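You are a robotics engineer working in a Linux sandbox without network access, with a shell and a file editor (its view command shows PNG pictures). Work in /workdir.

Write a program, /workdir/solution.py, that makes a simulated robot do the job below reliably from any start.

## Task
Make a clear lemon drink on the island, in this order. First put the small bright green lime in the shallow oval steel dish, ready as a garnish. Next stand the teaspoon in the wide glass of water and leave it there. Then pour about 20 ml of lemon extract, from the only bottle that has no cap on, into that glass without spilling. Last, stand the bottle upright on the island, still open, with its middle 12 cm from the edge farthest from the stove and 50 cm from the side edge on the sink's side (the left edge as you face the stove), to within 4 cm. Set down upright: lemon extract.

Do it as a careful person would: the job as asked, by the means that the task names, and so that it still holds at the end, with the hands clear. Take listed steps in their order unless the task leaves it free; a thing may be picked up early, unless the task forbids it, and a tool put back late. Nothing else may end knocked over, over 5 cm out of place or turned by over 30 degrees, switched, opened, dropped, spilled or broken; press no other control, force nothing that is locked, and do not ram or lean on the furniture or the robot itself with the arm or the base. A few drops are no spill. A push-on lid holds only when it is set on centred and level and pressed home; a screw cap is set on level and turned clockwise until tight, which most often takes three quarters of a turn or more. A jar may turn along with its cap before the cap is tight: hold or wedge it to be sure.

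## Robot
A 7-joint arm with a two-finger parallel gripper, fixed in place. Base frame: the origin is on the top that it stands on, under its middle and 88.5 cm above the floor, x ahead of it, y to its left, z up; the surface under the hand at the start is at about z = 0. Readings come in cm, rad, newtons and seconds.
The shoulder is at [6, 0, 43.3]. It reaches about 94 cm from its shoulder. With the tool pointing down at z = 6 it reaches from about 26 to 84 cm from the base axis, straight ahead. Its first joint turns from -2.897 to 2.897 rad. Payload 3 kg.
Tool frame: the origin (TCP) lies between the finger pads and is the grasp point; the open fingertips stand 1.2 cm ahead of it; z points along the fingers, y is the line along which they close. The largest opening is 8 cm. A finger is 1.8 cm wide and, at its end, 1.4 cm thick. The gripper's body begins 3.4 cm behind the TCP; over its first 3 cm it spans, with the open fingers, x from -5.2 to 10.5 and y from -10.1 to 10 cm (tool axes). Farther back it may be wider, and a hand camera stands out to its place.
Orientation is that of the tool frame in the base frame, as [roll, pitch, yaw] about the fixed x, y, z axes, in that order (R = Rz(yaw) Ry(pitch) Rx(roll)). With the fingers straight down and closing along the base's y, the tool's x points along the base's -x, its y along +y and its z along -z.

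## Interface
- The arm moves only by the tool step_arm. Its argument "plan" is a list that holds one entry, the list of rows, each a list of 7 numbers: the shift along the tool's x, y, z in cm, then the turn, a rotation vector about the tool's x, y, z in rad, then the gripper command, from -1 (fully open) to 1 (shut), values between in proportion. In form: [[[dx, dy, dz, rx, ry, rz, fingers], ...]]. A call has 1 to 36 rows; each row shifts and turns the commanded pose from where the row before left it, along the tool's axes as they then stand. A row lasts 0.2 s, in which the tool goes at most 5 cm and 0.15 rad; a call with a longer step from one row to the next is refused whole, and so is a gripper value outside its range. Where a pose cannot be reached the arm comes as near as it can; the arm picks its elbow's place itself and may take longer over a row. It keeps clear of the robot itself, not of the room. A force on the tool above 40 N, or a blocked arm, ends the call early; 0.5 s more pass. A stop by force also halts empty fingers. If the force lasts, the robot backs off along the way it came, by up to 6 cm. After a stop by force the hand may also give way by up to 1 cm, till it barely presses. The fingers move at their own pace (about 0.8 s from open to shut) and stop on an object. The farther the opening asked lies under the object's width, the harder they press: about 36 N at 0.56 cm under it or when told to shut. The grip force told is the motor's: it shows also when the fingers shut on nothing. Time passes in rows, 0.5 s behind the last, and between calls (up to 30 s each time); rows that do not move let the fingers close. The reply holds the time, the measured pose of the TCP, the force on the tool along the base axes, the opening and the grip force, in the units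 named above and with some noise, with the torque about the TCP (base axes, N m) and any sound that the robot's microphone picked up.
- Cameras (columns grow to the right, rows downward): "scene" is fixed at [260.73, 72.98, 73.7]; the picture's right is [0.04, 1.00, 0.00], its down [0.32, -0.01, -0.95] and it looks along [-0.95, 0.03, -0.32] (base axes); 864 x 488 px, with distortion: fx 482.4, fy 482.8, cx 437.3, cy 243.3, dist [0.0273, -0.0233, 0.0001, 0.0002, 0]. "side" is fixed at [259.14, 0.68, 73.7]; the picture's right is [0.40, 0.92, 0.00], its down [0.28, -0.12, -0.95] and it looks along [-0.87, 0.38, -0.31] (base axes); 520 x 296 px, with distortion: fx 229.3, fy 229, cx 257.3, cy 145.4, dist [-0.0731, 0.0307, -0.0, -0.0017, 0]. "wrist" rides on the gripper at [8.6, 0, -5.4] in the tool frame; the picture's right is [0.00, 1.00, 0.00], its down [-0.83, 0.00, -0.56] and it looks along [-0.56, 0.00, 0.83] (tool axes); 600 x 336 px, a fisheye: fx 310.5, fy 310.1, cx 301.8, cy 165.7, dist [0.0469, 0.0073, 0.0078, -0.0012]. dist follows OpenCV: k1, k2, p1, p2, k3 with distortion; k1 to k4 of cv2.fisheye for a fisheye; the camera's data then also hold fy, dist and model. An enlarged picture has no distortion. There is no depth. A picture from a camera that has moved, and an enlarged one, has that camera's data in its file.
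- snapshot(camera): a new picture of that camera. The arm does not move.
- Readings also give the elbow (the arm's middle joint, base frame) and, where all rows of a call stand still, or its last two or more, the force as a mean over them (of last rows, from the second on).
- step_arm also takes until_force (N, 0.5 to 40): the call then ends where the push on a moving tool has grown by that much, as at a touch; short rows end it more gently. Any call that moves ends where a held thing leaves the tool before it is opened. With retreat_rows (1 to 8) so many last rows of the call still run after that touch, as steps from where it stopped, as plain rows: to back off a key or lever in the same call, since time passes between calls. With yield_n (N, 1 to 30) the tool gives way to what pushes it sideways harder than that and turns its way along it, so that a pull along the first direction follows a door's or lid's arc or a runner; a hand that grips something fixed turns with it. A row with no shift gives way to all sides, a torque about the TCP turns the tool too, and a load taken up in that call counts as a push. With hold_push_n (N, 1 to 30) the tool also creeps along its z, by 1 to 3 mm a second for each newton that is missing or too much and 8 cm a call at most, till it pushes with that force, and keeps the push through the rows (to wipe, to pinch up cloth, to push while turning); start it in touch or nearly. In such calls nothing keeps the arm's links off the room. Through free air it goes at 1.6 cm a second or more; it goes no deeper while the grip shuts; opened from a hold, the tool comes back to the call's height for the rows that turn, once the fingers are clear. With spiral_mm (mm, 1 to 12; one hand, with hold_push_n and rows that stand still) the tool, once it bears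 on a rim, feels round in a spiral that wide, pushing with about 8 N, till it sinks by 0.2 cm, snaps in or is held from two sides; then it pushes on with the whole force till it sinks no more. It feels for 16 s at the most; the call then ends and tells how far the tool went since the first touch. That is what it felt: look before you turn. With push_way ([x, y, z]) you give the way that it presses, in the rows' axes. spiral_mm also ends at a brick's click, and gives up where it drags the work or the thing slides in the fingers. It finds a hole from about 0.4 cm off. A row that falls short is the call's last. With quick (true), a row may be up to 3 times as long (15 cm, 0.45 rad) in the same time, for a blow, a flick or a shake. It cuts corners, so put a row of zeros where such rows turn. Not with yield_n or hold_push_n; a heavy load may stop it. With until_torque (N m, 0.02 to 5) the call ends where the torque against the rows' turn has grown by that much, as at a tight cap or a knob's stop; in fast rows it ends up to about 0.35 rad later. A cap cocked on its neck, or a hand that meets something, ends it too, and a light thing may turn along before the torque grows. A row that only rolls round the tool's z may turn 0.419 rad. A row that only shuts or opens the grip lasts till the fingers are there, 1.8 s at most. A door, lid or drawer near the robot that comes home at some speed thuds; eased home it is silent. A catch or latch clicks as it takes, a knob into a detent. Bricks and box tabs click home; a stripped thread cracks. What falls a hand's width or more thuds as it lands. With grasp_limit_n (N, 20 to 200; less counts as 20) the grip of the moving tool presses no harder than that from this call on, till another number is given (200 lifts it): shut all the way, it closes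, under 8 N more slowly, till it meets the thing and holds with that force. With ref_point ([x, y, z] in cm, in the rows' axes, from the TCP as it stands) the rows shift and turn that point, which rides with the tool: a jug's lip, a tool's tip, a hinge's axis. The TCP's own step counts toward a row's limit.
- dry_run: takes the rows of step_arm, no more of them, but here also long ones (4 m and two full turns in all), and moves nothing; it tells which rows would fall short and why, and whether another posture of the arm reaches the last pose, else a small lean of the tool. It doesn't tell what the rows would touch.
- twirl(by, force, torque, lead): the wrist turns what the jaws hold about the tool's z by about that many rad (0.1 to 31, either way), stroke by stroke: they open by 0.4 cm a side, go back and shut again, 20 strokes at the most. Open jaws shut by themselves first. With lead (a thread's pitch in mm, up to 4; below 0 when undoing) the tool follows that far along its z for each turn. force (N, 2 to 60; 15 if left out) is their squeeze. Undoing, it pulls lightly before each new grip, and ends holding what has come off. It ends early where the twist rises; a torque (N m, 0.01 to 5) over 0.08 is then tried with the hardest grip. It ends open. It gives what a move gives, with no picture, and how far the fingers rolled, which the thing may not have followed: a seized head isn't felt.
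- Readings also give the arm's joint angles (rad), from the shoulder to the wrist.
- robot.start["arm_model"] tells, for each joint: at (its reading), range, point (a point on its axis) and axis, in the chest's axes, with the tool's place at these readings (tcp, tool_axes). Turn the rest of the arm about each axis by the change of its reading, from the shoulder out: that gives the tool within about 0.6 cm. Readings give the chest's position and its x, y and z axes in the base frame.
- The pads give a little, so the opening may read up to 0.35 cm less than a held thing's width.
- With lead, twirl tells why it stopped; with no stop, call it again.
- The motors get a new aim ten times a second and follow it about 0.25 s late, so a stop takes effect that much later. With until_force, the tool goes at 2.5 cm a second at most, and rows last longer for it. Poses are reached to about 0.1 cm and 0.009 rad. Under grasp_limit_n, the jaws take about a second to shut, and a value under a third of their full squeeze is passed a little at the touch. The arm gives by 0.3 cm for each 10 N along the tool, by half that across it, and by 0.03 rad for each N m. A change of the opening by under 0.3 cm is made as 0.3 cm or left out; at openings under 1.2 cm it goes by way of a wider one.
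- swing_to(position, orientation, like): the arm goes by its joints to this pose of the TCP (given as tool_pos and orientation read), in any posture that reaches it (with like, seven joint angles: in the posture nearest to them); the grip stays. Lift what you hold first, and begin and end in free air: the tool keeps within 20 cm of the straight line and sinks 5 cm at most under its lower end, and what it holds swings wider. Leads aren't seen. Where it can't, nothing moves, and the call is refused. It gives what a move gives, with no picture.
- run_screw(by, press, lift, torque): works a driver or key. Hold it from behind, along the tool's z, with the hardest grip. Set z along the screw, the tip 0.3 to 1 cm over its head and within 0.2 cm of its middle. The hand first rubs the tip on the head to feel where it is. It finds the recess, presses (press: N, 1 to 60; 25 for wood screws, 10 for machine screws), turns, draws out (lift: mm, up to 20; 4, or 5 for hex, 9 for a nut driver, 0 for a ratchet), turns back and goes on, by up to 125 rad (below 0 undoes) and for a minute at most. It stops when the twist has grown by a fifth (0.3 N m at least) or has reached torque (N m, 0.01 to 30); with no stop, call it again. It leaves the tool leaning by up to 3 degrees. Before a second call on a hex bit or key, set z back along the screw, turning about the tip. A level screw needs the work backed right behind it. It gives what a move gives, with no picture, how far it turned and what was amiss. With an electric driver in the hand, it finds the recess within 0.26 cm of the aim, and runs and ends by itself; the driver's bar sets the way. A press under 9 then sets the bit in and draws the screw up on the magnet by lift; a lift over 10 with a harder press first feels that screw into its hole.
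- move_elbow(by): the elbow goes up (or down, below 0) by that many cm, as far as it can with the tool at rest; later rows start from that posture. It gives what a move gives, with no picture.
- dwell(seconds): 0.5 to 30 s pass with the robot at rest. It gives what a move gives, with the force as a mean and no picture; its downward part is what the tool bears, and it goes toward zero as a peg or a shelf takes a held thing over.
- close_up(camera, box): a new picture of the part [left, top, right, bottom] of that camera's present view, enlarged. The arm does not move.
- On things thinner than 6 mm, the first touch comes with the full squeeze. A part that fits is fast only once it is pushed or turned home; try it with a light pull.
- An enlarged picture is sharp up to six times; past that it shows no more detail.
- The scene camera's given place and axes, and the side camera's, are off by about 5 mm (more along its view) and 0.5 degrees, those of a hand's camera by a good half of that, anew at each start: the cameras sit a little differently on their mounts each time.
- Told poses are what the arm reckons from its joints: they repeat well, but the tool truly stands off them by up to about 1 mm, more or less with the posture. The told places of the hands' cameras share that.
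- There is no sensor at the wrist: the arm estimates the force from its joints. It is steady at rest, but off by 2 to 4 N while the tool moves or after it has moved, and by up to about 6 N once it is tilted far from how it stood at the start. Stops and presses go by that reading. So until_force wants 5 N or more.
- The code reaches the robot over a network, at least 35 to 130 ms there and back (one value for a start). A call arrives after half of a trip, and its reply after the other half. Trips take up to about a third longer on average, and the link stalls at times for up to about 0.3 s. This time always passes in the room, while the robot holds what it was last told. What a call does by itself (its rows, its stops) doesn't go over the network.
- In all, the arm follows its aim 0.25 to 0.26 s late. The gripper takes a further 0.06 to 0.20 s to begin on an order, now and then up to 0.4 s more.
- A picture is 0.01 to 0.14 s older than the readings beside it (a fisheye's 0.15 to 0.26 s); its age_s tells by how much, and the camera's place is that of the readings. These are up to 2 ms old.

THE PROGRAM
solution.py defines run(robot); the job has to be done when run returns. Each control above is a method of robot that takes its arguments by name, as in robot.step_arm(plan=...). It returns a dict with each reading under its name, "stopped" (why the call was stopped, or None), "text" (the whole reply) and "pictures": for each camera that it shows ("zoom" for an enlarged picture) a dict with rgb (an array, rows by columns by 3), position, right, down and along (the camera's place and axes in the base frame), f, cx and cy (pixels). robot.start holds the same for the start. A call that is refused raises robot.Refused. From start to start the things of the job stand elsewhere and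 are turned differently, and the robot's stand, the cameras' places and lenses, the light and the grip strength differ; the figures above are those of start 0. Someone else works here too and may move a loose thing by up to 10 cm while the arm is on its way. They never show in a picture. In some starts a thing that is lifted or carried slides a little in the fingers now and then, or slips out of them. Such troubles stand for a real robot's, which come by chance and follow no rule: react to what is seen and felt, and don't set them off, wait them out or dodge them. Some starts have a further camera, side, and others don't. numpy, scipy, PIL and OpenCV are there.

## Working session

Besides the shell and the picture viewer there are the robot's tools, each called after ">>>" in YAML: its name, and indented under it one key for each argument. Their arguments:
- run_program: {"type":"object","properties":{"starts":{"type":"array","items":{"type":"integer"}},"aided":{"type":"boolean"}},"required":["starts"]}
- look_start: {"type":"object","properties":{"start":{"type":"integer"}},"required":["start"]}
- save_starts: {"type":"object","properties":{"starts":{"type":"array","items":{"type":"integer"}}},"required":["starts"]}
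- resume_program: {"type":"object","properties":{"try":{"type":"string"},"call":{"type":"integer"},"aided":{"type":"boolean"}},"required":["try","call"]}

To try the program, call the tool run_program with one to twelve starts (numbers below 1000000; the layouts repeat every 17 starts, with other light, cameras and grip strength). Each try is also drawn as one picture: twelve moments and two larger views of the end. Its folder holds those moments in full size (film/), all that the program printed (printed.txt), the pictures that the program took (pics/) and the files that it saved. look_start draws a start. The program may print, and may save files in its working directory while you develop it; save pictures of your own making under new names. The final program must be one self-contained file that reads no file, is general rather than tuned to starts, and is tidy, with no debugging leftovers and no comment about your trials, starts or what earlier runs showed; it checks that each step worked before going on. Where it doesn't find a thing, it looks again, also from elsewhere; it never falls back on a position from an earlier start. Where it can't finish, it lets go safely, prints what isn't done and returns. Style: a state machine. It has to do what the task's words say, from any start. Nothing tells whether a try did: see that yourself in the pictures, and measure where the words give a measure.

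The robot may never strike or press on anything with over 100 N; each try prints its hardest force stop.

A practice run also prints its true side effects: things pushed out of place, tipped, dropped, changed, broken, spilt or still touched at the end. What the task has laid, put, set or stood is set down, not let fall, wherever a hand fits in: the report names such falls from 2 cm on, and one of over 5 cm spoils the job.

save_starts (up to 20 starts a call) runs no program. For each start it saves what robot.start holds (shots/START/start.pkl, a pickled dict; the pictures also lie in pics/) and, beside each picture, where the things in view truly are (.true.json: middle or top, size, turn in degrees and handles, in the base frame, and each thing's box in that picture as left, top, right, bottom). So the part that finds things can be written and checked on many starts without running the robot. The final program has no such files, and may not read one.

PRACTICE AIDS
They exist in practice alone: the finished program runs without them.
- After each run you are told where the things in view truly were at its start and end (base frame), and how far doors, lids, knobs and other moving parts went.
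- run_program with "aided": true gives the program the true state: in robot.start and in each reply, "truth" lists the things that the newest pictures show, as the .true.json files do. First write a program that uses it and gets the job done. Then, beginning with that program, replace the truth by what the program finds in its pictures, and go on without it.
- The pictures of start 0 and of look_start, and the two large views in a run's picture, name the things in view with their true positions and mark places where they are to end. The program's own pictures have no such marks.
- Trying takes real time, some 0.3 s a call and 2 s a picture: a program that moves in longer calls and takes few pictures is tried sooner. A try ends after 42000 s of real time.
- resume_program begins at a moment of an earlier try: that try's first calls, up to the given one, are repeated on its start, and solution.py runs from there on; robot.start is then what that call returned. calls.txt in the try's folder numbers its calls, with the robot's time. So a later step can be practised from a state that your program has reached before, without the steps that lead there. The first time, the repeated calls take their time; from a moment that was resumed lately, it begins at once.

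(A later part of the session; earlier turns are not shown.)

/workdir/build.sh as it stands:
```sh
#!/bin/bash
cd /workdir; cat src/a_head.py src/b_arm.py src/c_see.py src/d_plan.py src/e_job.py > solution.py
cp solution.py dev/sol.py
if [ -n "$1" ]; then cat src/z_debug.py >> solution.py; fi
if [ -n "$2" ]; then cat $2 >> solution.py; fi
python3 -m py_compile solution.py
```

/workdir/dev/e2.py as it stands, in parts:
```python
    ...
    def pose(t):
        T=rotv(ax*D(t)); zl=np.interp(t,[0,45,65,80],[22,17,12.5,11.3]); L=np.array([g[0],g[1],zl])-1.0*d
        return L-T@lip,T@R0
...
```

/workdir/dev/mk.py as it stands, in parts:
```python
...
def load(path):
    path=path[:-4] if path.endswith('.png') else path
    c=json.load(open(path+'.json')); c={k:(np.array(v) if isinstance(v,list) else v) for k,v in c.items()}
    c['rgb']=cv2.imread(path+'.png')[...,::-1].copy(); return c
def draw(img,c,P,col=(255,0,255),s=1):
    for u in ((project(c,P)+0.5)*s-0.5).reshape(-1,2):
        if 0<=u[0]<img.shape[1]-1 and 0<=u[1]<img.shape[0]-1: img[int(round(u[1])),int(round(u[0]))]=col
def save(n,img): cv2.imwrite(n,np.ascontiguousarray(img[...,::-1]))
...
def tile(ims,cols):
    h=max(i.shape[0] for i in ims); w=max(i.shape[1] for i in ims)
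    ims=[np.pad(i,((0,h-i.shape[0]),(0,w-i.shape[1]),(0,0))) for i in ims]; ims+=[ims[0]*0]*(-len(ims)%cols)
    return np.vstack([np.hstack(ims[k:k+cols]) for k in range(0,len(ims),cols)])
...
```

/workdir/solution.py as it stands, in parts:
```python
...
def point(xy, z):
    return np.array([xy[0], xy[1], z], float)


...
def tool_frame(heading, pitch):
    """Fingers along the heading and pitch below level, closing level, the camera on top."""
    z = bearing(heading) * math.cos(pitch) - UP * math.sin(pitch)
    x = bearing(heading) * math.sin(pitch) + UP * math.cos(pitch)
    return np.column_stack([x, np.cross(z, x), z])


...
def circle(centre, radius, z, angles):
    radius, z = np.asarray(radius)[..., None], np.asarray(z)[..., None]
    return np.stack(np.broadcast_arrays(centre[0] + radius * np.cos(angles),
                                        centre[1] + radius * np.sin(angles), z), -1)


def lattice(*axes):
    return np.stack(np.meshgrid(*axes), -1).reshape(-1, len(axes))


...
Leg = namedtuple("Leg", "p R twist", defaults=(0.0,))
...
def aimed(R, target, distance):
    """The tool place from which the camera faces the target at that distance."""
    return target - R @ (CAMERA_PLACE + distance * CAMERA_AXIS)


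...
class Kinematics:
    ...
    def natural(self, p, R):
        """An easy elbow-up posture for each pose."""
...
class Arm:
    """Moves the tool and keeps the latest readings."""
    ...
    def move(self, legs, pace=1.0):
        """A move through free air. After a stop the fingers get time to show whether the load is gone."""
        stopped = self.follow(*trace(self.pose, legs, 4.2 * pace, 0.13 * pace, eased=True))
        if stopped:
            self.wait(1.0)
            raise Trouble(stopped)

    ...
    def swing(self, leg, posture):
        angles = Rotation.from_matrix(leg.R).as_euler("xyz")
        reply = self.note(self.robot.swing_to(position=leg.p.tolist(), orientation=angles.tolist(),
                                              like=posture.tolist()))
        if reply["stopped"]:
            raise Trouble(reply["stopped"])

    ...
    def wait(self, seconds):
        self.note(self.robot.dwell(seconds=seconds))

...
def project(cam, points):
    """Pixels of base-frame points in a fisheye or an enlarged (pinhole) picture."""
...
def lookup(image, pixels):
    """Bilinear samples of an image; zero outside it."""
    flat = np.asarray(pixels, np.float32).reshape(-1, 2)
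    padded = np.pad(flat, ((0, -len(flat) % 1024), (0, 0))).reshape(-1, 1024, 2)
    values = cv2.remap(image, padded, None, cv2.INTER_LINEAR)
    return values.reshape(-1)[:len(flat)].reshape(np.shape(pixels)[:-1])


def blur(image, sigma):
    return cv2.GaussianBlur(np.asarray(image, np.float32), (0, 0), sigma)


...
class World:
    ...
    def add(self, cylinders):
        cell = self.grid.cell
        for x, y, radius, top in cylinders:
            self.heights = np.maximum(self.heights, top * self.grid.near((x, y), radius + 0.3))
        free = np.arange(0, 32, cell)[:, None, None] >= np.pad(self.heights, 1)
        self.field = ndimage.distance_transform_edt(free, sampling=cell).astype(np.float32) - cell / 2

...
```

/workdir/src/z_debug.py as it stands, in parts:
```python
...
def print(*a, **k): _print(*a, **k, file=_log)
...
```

View /tmp/e0.png

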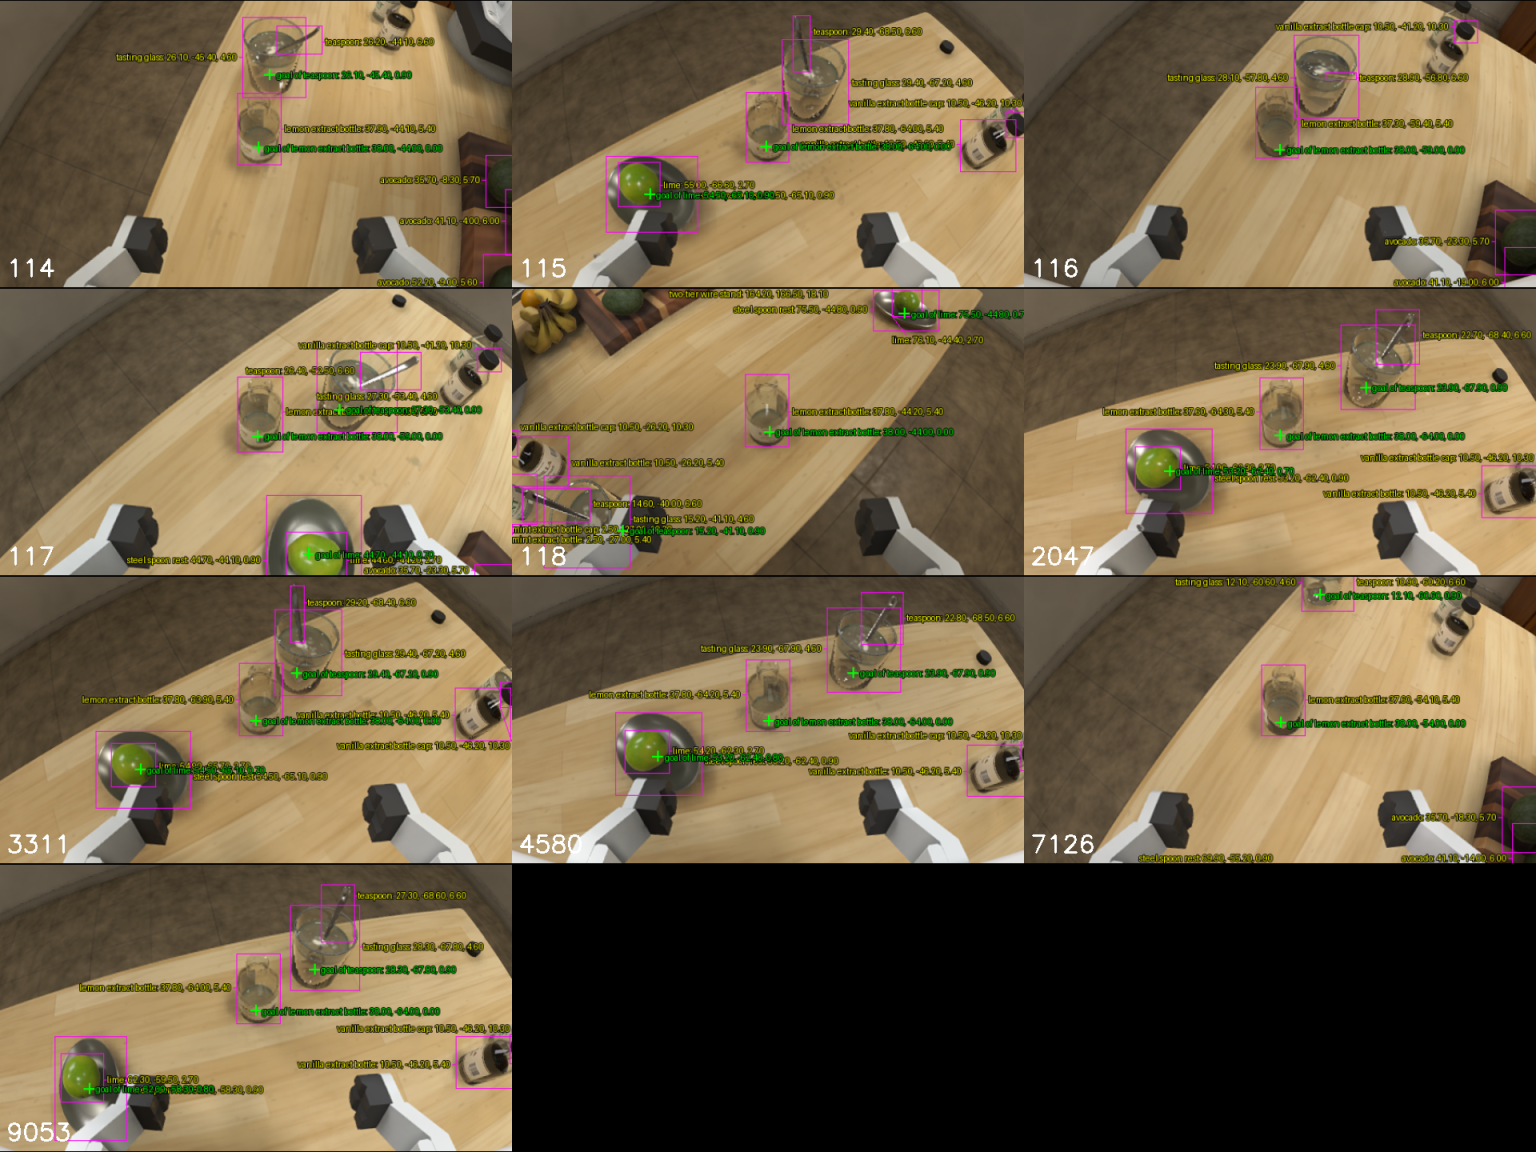

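```bash
cd /workdir
cat > /tmp/x_lvl.py <<'E'

def run(robot):
    import pickle
    base=pickle.load(open('/workdir/shots/0/start.pkl','rb'))
    for k in ('arm_model','chest position'): robot.start.setdefault(k,base[k])
    r=robot.dwell(seconds=0.5)
    for k in ('tool_pos','orientation','joint angles','opening'): robot.start[k]=r[k]
    arm=Arm(robot)
    xy=PLACES[r['clock']>100]; out=[]
    arm.move([Leg(point(arm.pose.p,36),arm.pose.R)],0.6)
    for heading,pitch in ((-75,22),(-75,50)):
        R=tool_frame(math.radians(heading),math.radians(pitch)); p=aimed(R,point(xy,4),35.0)
        arm.swing(Leg(p,R),arm.kinematics.natural(p[None],R[None])[0]); arm.wait(2.0)
        out.append(robot.close_up(camera='wrist',box=[252,120,352,210])['pictures']['zoom'])
    pickle.dump((xy,out),open('lvl.pkl','wb'))
E
mk(){ cat dev/final_029.py /tmp/x_lvl.py > solution.py; echo "PLACES=$1" >> solution.py; python3 -m py_compile solution.py; }; mk "[(3.5,-72.4),(37.8,-64.0)]"; tail -2 runs/030_start9053/calls.txt runs/030_start117/calls.txt
```

```text
tail: option used in invalid context -- 2
```

>>> resume_program:
  try: "030_start9053"
  call: 1

```text
start 9053: the program ran to its end; ended at 15 s after 8 calls; force stops 0; side effects: none; picture: runs/031_start9053/film.png
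truly, at the start (base frame, cm): lime middle [28.5, -38.4, 2.3], turned -97.0 degrees; steel spoon rest middle [62.0, -58.3, 0.9], turned 94.0 degrees; teaspoon middle [43.6, -57.2, 0.7], turned 99.0 degrees; glass top [28.3, -67.8, 0.9], turned 126.0 degrees; two-tier wire stand middle [164.2, 146.5, 18.1], turned 0.0 degrees; lemon extract bottle middle [3.5, -72.4, 5.4], turned 164.0 degrees; tasting glass middle [28.3, -67.8, 4.6], turned 126.0 degrees; island top top [48.1, -27.5, 0.0], turned 0.0 degrees; avocado middle [35.7, -28.3, 5.7], turned 0.0 degrees; avocado middle [41.1, -24.0, 6.0], turned 0.0 degrees; avocado middle [52.2, -29.0, 5.6], turned 0.0 degrees; avocado middle [48.5, -17.1, 5.3], turned 0.0 degrees; avocado middle [57.7, -19.4, 6.0], turned 0.0 degrees; avocado middle [62.9, -29.8, 5.6], turned 0.0 degrees; avocado middle [42.6, -9.5, 6.4], turned 0.0 degrees; avocado middle [50.6, -10.5, 6.2], turned 0.0 degrees
truly, at the end (base frame, cm): lime middle [28.5, -38.4, 2.3], turned -97.0 degrees; steel spoon rest middle [62.0, -58.3, 0.9], turned 94.0 degrees; teaspoon middle [43.6, -57.2, 0.7], turned 99.0 degrees; glass top [28.3, -67.8, 0.9], turned 126.0 degrees; two-tier wire stand middle [164.2, 146.5, 18.1], turned 0.0 degrees; lemon extract bottle middle [3.5, -72.4, 5.4], turned 164.0 degrees; tasting glass middle [28.3, -67.8, 4.6], turned 126.0 degrees; mint extract bottle cap middle [2.5, -47.0, 10.3], turned 6.0 degrees; vanilla extract bottle cap middle [10.5, -46.2, 10.3], turned -3.0 degrees; lemon extract bottle cap middle [-5.0, -65.0, 0.7], turned 0.0 degrees; mint extract bottle middle [2.5, -47.0, 5.4], turned 6.0 degrees; vanilla extract bottle middle [10.5, -46.2, 5.4], turned -3.0 degrees
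```

>>> resume_program:
  try: "030_start9053"
  call: 212

```text
start 9053: the program ran to its end; ended at 401 s after 8 calls; force stops 0; side effects: none; picture: runs/032_start9053/film.png
truly, at the start (base frame, cm): lime middle [28.5, -38.4, 2.3], turned -97.0 degrees; steel spoon rest middle [62.0, -58.3, 0.9], turned 94.0 degrees; teaspoon middle [43.6, -57.2, 0.7], turned 99.0 degrees; glass top [28.3, -67.8, 0.9], turned 126.0 degrees; two-tier wire stand middle [164.2, 146.5, 18.1], turned 0.0 degrees; lemon extract bottle middle [3.5, -72.4, 5.4], turned 164.0 degrees; tasting glass middle [28.3, -67.8, 4.6], turned 126.0 degrees; island top top [48.1, -27.5, 0.0], turned 0.0 degrees; avocado middle [35.7, -28.3, 5.7], turned 0.0 degrees; avocado middle [41.1, -24.0, 6.0], turned 0.0 degrees; avocado middle [52.2, -29.0, 5.6], turned 0.0 degrees; avocado middle [48.5, -17.1, 5.3], turned 0.0 degrees; avocado middle [57.7, -19.4, 6.0], turned 0.0 degrees; avocado middle [62.9, -29.8, 5.6], turned 0.0 degrees; avocado middle [42.6, -9.5, 6.4], turned 0.0 degrees; avocado middle [50.6, -10.5, 6.2], turned 0.0 degrees
truly, at the end (base frame, cm): lime middle [62.3, -59.5, 2.7], turned 96.0 degrees; steel spoon rest middle [62.0, -58.3, 0.9], turned 94.0 degrees; teaspoon middle [27.3, -68.6, 6.6], turned 44.0 degrees; glass top [28.3, -67.8, 0.9], turned 126.0 degrees; two-tier wire stand middle [164.2, 146.5, 18.1], turned 0.0 degrees; lemon extract bottle middle [37.8, -64.0, 5.4], turned 117.0 degrees; tasting glass middle [28.3, -67.8, 4.6], turned 126.0 degrees; vanilla extract bottle cap middle [10.5, -46.2, 10.3], turned -3.0 degrees; vanilla extract bottle middle [10.5, -46.2, 5.4], turned -3.0 degrees; avocado middle [35.7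, -28.3, 5.7], turned 0.0 degrees; mint extract bottle cap middle [2.5, -47.0, 10.3], turned 6.0 degrees; avocado middle [52.2, -29.0, 5.6], turned 0.0 degrees; avocado middle [41.1, -24.0, 6.0], turned 0.0 degrees; mint extract bottle middle [2.5, -47.0, 5.4], turned 6.0 degrees
truly, parts that move: right island drawer slides from 0 (shut) to 380 (open) mm: 0 at the start, 0 to 0 on the way, 0 at the end
```

```bash
cd /workdir && cp dev/final_029.py solution.py && cat > t61.py <<'E'
import sys; sys.path.insert(0,'dev')
from mk import *
ims=[]
for run in sys.argv[1:]:
    xy,out=pickle.load(open(run+'/lvl.pkl','rb'))
    for c in out:
        print(run,c['rgb'].shape,c['f'],c['cx'],c['cy'],c['position']-point(xy,0))
        im=c['rgb'].astype(float); ims.append(cv2.resize(np.uint8(np.clip((im-im.mean())*1.8+140,0,255)),(600,540)))
save('/tmp/a.png',tile(ims,2))
E
python3 t61.py runs/031_start9053 runs/032_start9053
```

```text
runs/031_start9053 (600, 600, 3) 1837.2 298.6 303.9 [-5.09 18.89 33.1 ]
runs/031_start9053 (600, 600, 3) 1837.2 298.6 303.9 [-1.05  3.49 38.9 ]
runs/032_start9053 (600, 600, 3) 1837.2 298.6 303.9 [-5.12 18.84 33.1 ]
runs/032_start9053 (600, 600, 3) 1837.2 298.6 303.9 [-1.03  3.43 38.91]
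```

View /tmp/a.png

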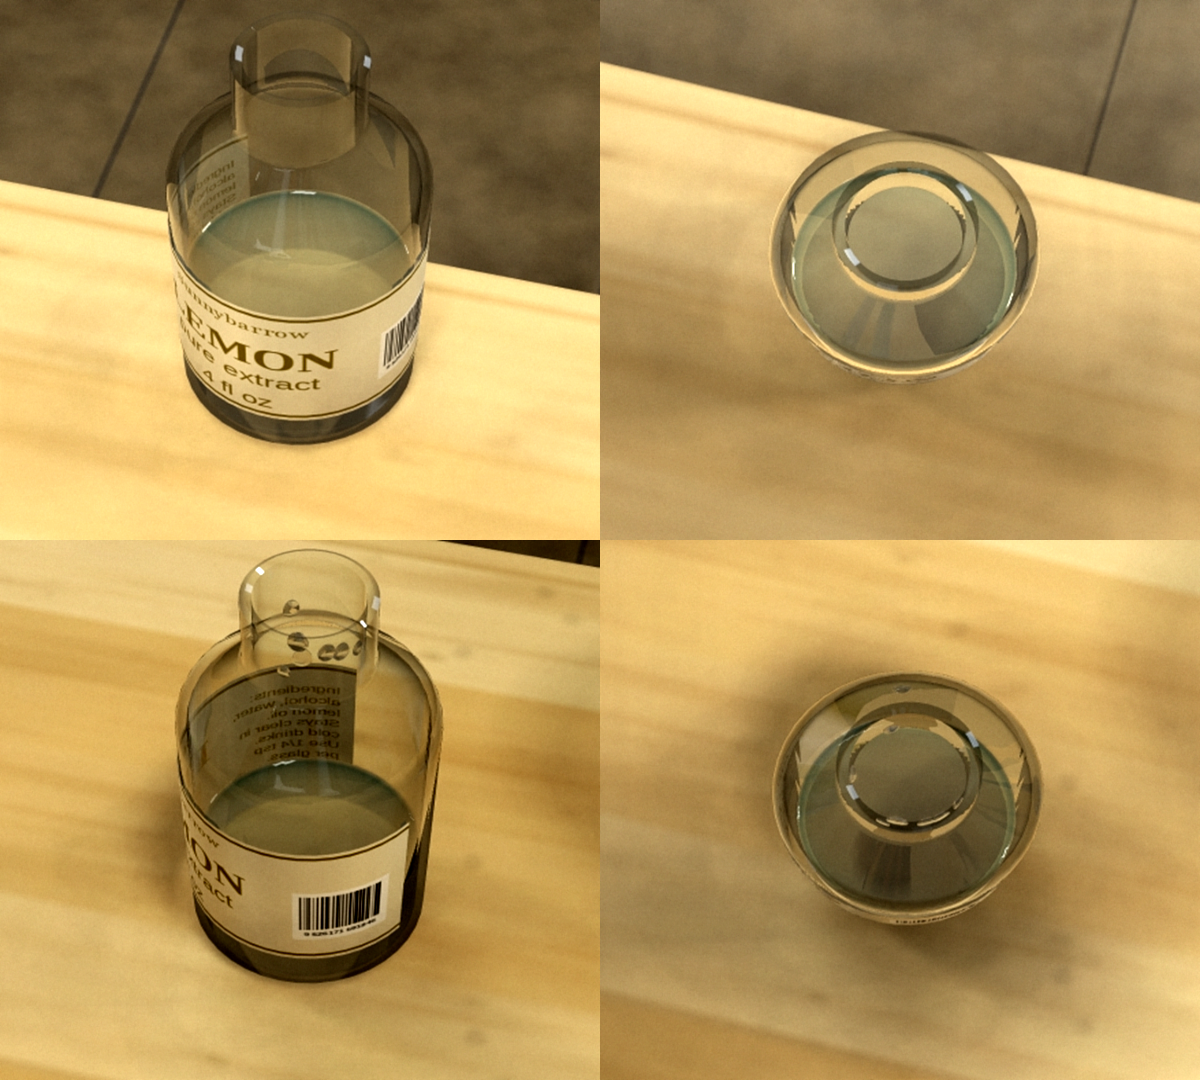

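```bash
cd /workdir; cat dev/final_029.py /tmp/x_lvl.py > solution.py; echo "PLACES=[(4.5,-53.3),(37.9,-59.0)]" >> solution.py; python3 -m py_compile solution.py
```

```text
(no output)
```

>>> resume_program:
  try: "030_start117"
  call: 1

```text
start 117: the program ran to its end; ended at 15 s after 8 calls; force stops 0; side effects: none; picture: runs/033_start117/film.png
truly, at the start (base frame, cm): lime middle [30.9, -40.4, 2.3], turned 159.0 degrees; steel spoon rest middle [44.7, -44.1, 0.9], turned -133.0 degrees; teaspoon middle [80.6, -26.0, 0.7], turned 33.0 degrees; glass top [27.3, -53.4, 0.9], turned 54.0 degrees; two-tier wire stand middle [164.2, 151.5, 18.1], turned 0.0 degrees; lemon extract bottle middle [4.5, -53.3, 5.4], turned -150.0 degrees; tasting glass middle [27.3, -53.4, 4.6], turned 54.0 degrees; island top top [48.1, -22.5, 0.0], turned 0.0 degrees; mint extract bottle cap middle [2.5, -42.0, 10.3], turned 6.0 degrees; vanilla extract bottle cap middle [10.5, -41.2, 10.3], turned -3.0 degrees; mint extract bottle middle [2.5, -42.0, 5.4], turned 6.0 degrees; vanilla extract bottle middle [10.5, -41.2, 5.4], turned -3.0 degrees
truly, at the end (base frame, cm): lime middle [30.9, -40.4, 2.3], turned 159.0 degrees; steel spoon rest middle [44.7, -44.1, 0.9], turned -133.0 degrees; teaspoon middle [80.6, -26.0, 0.7], turned 33.0 degrees; glass top [27.3, -53.4, 0.9], turned 54.0 degrees; two-tier wire stand middle [164.2, 151.5, 18.1], turned 0.0 degrees; lemon extract bottle middle [4.5, -53.3, 5.4], turned -150.0 degrees; tasting glass middle [27.3, -53.4, 4.6], turned 54.0 degrees; island top top [48.1, -22.5, 0.0], turned 0.0 degrees; mint extract bottle cap middle [2.5, -42.0, 10.3], turned 6.0 degrees; vanilla extract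 bottle cap middle [10.5, -41.2, 10.3], turned -3.0 degrees; mint extract bottle middle [2.5, -42.0, 5.4], turned 6.0 degrees; vanilla extract bottle middle [10.5, -41.2, 5.4], turned -3.0 degrees; lemon extract bottle cap middle [-5.0, -60.0, 0.7], turned 0.0 degrees
```

>>> resume_program:
  try: "030_start117"
  call: 212

```text
start 117: the program ran to its end; ended at 418 s after 8 calls; force stops 0; side effects: none; picture: runs/034_start117/film.png
truly, at the start (base frame, cm): lime middle [30.9, -40.4, 2.3], turned 159.0 degrees; steel spoon rest middle [44.7, -44.1, 0.9], turned -133.0 degrees; teaspoon middle [80.6, -26.0, 0.7], turned 33.0 degrees; glass top [27.3, -53.4, 0.9], turned 54.0 degrees; two-tier wire stand middle [164.2, 151.5, 18.1], turned 0.0 degrees; lemon extract bottle middle [4.5, -53.3, 5.4], turned -150.0 degrees; tasting glass middle [27.3, -53.4, 4.6], turned 54.0 degrees; island top top [48.1, -22.5, 0.0], turned 0.0 degrees; mint extract bottle cap middle [2.5, -42.0, 10.3], turned 6.0 degrees; vanilla extract bottle cap middle [10.5, -41.2, 10.3], turned -3.0 degrees; mint extract bottle middle [2.5, -42.0, 5.4], turned 6.0 degrees; vanilla extract bottle middle [10.5, -41.2, 5.4], turned -3.0 degrees
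truly, at the end (base frame, cm): lime middle [44.6, -44.2, 2.7], turned 111.0 degrees; steel spoon rest middle [44.7, -44.1, 0.9], turned -133.0 degrees; teaspoon middle [26.4, -52.5, 6.6], turned -49.0 degrees; glass top [27.3, -53.4, 0.9], turned 54.0 degrees; two-tier wire stand middle [164.2, 151.5, 18.1], turned 0.0 degrees; lemon extract bottle middle [37.9, -59.0, 5.4], turned 54.0 degrees; tasting glass middle [27.3, -53.4, 4.6], turned 54.0 degrees; island top top [48.1, -22.5, 0.0], turned 0.0 degrees; vanilla extract bottle cap middle [10.5, -41.2, 10.3], turned -3.0 degrees; avocado middle [35.7, -23.3, 5.7], turned 0.0 degrees; vanilla extract bottle middle [10.5, -41.2, 5.4], turned -3.0 degrees; mint extract bottle cap middle [2.5, -42.0, 10.3], turned 6.0 degrees; avocado middle [52.2, -24.0, 5.6], turned 0.0 degrees; avocado middle [41.1, -19.0, 6.0], turned 0.0 degrees; mint extract bottle middle [2.5, -42.0, 5.4], turned 6.0 degrees; avocado middle [62.9, -24.8, 5.6], turned 0.0 degrees
truly, parts that move: left island drawer slides from 0 (shut) to 380 (open) mm: 0 at the start, 0 to 0 on the way, 0 at the end
```

```bash
cd /workdir && cp dev/final_029.py solution.py && cat > t62.py <<'E'
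import sys; sys.path.insert(0,'dev')
from mk import *
from scipy.optimize import minimize
ims=[]; res=[]
for run in ('031_start9053','032_start9053','033_start117','034_start117'):
    xy,(c,top)=pickle.load(open('runs/'+run+'/lvl.pkl','rb'))
    L=np.log(blur(c['rgb'],1.0)+4); light=L[...,1].copy(); hue=(2*(L[...,0]-L[...,1])+L[...,1]-L[...,2]).copy()
    t=math.atan2(*(np.array(xy)-c['position'][:2])[::-1])
    f=lambda im,xy,r,z,a: lookup(im,project(c,circle(xy,r,z,a)))
    near=t+math.pi+np.linspace(-1.3,1.3,80); far=t+np.linspace(-1.0,1.0,80)
    # the bottle's place in this picture, from its foot
    best=max((np.clip(f(light,np.add(xy,d),2.46,0.12,near)-f(light,np.add(xy,d),2.30,0.12,near),0,.5).mean(),*d) for d in lattice(*[np.arange(-1,1,0.02)]*2))
    p=np.add(xy,best[1:]); Z=np.arange(1,5.5,0.01)
    z=Z[np.argmax(np.clip(f(hue,p,2.17,Z+0.06,far)-f(hue,p,2.17,Z-0.06,far),0,.5).mean(-1))]
    res.append(z); print(run,np.round(best,2),round(z,2))
    im=c['rgb'].copy(); draw(im,c,circle(p,2.17,z,far[::4])); draw(im,c,circle(p,2.38,0.12,near[::4])); ims.append(im[:520,130:480])
print([(res[i]-res[i+1])*math.pi*2.17**2 for i in (0,2)])
save('/tmp/a.png',tile(ims,4))
E
python3 t62.py
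```

```text
031_start9053 [ 0.5  -0.04 -0.36] 3.61
032_start9053 [ 0.5  -0.1  -0.46] 2.46
033_start117 [ 0.5  -0.22 -0.2 ] 4.01
034_start117 [ 0.5  -0.18 -0.22] 2.57
[np.float64(17.012462493462337), np.float64(21.302561730944145)]
```

View /tmp/a.png

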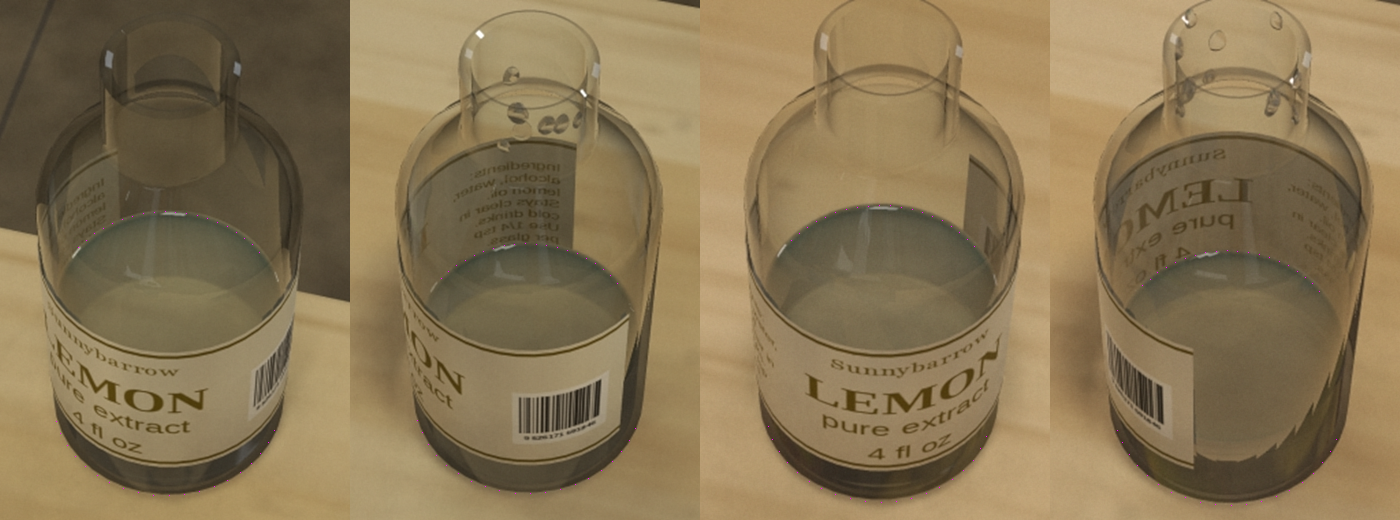

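```bash
cd /workdir && ./build.sh && cmp solution.py runs/029_start102/solution.py && cmp solution.py runs/030_start9053/solution.py && echo "identical to the tried file"; grep -nE "open\(|pickle|truth|PLACES" solution.py; tail -3 solution.py
```

```text
identical to the tried file

def run(robot):
    Job(robot).run()
```

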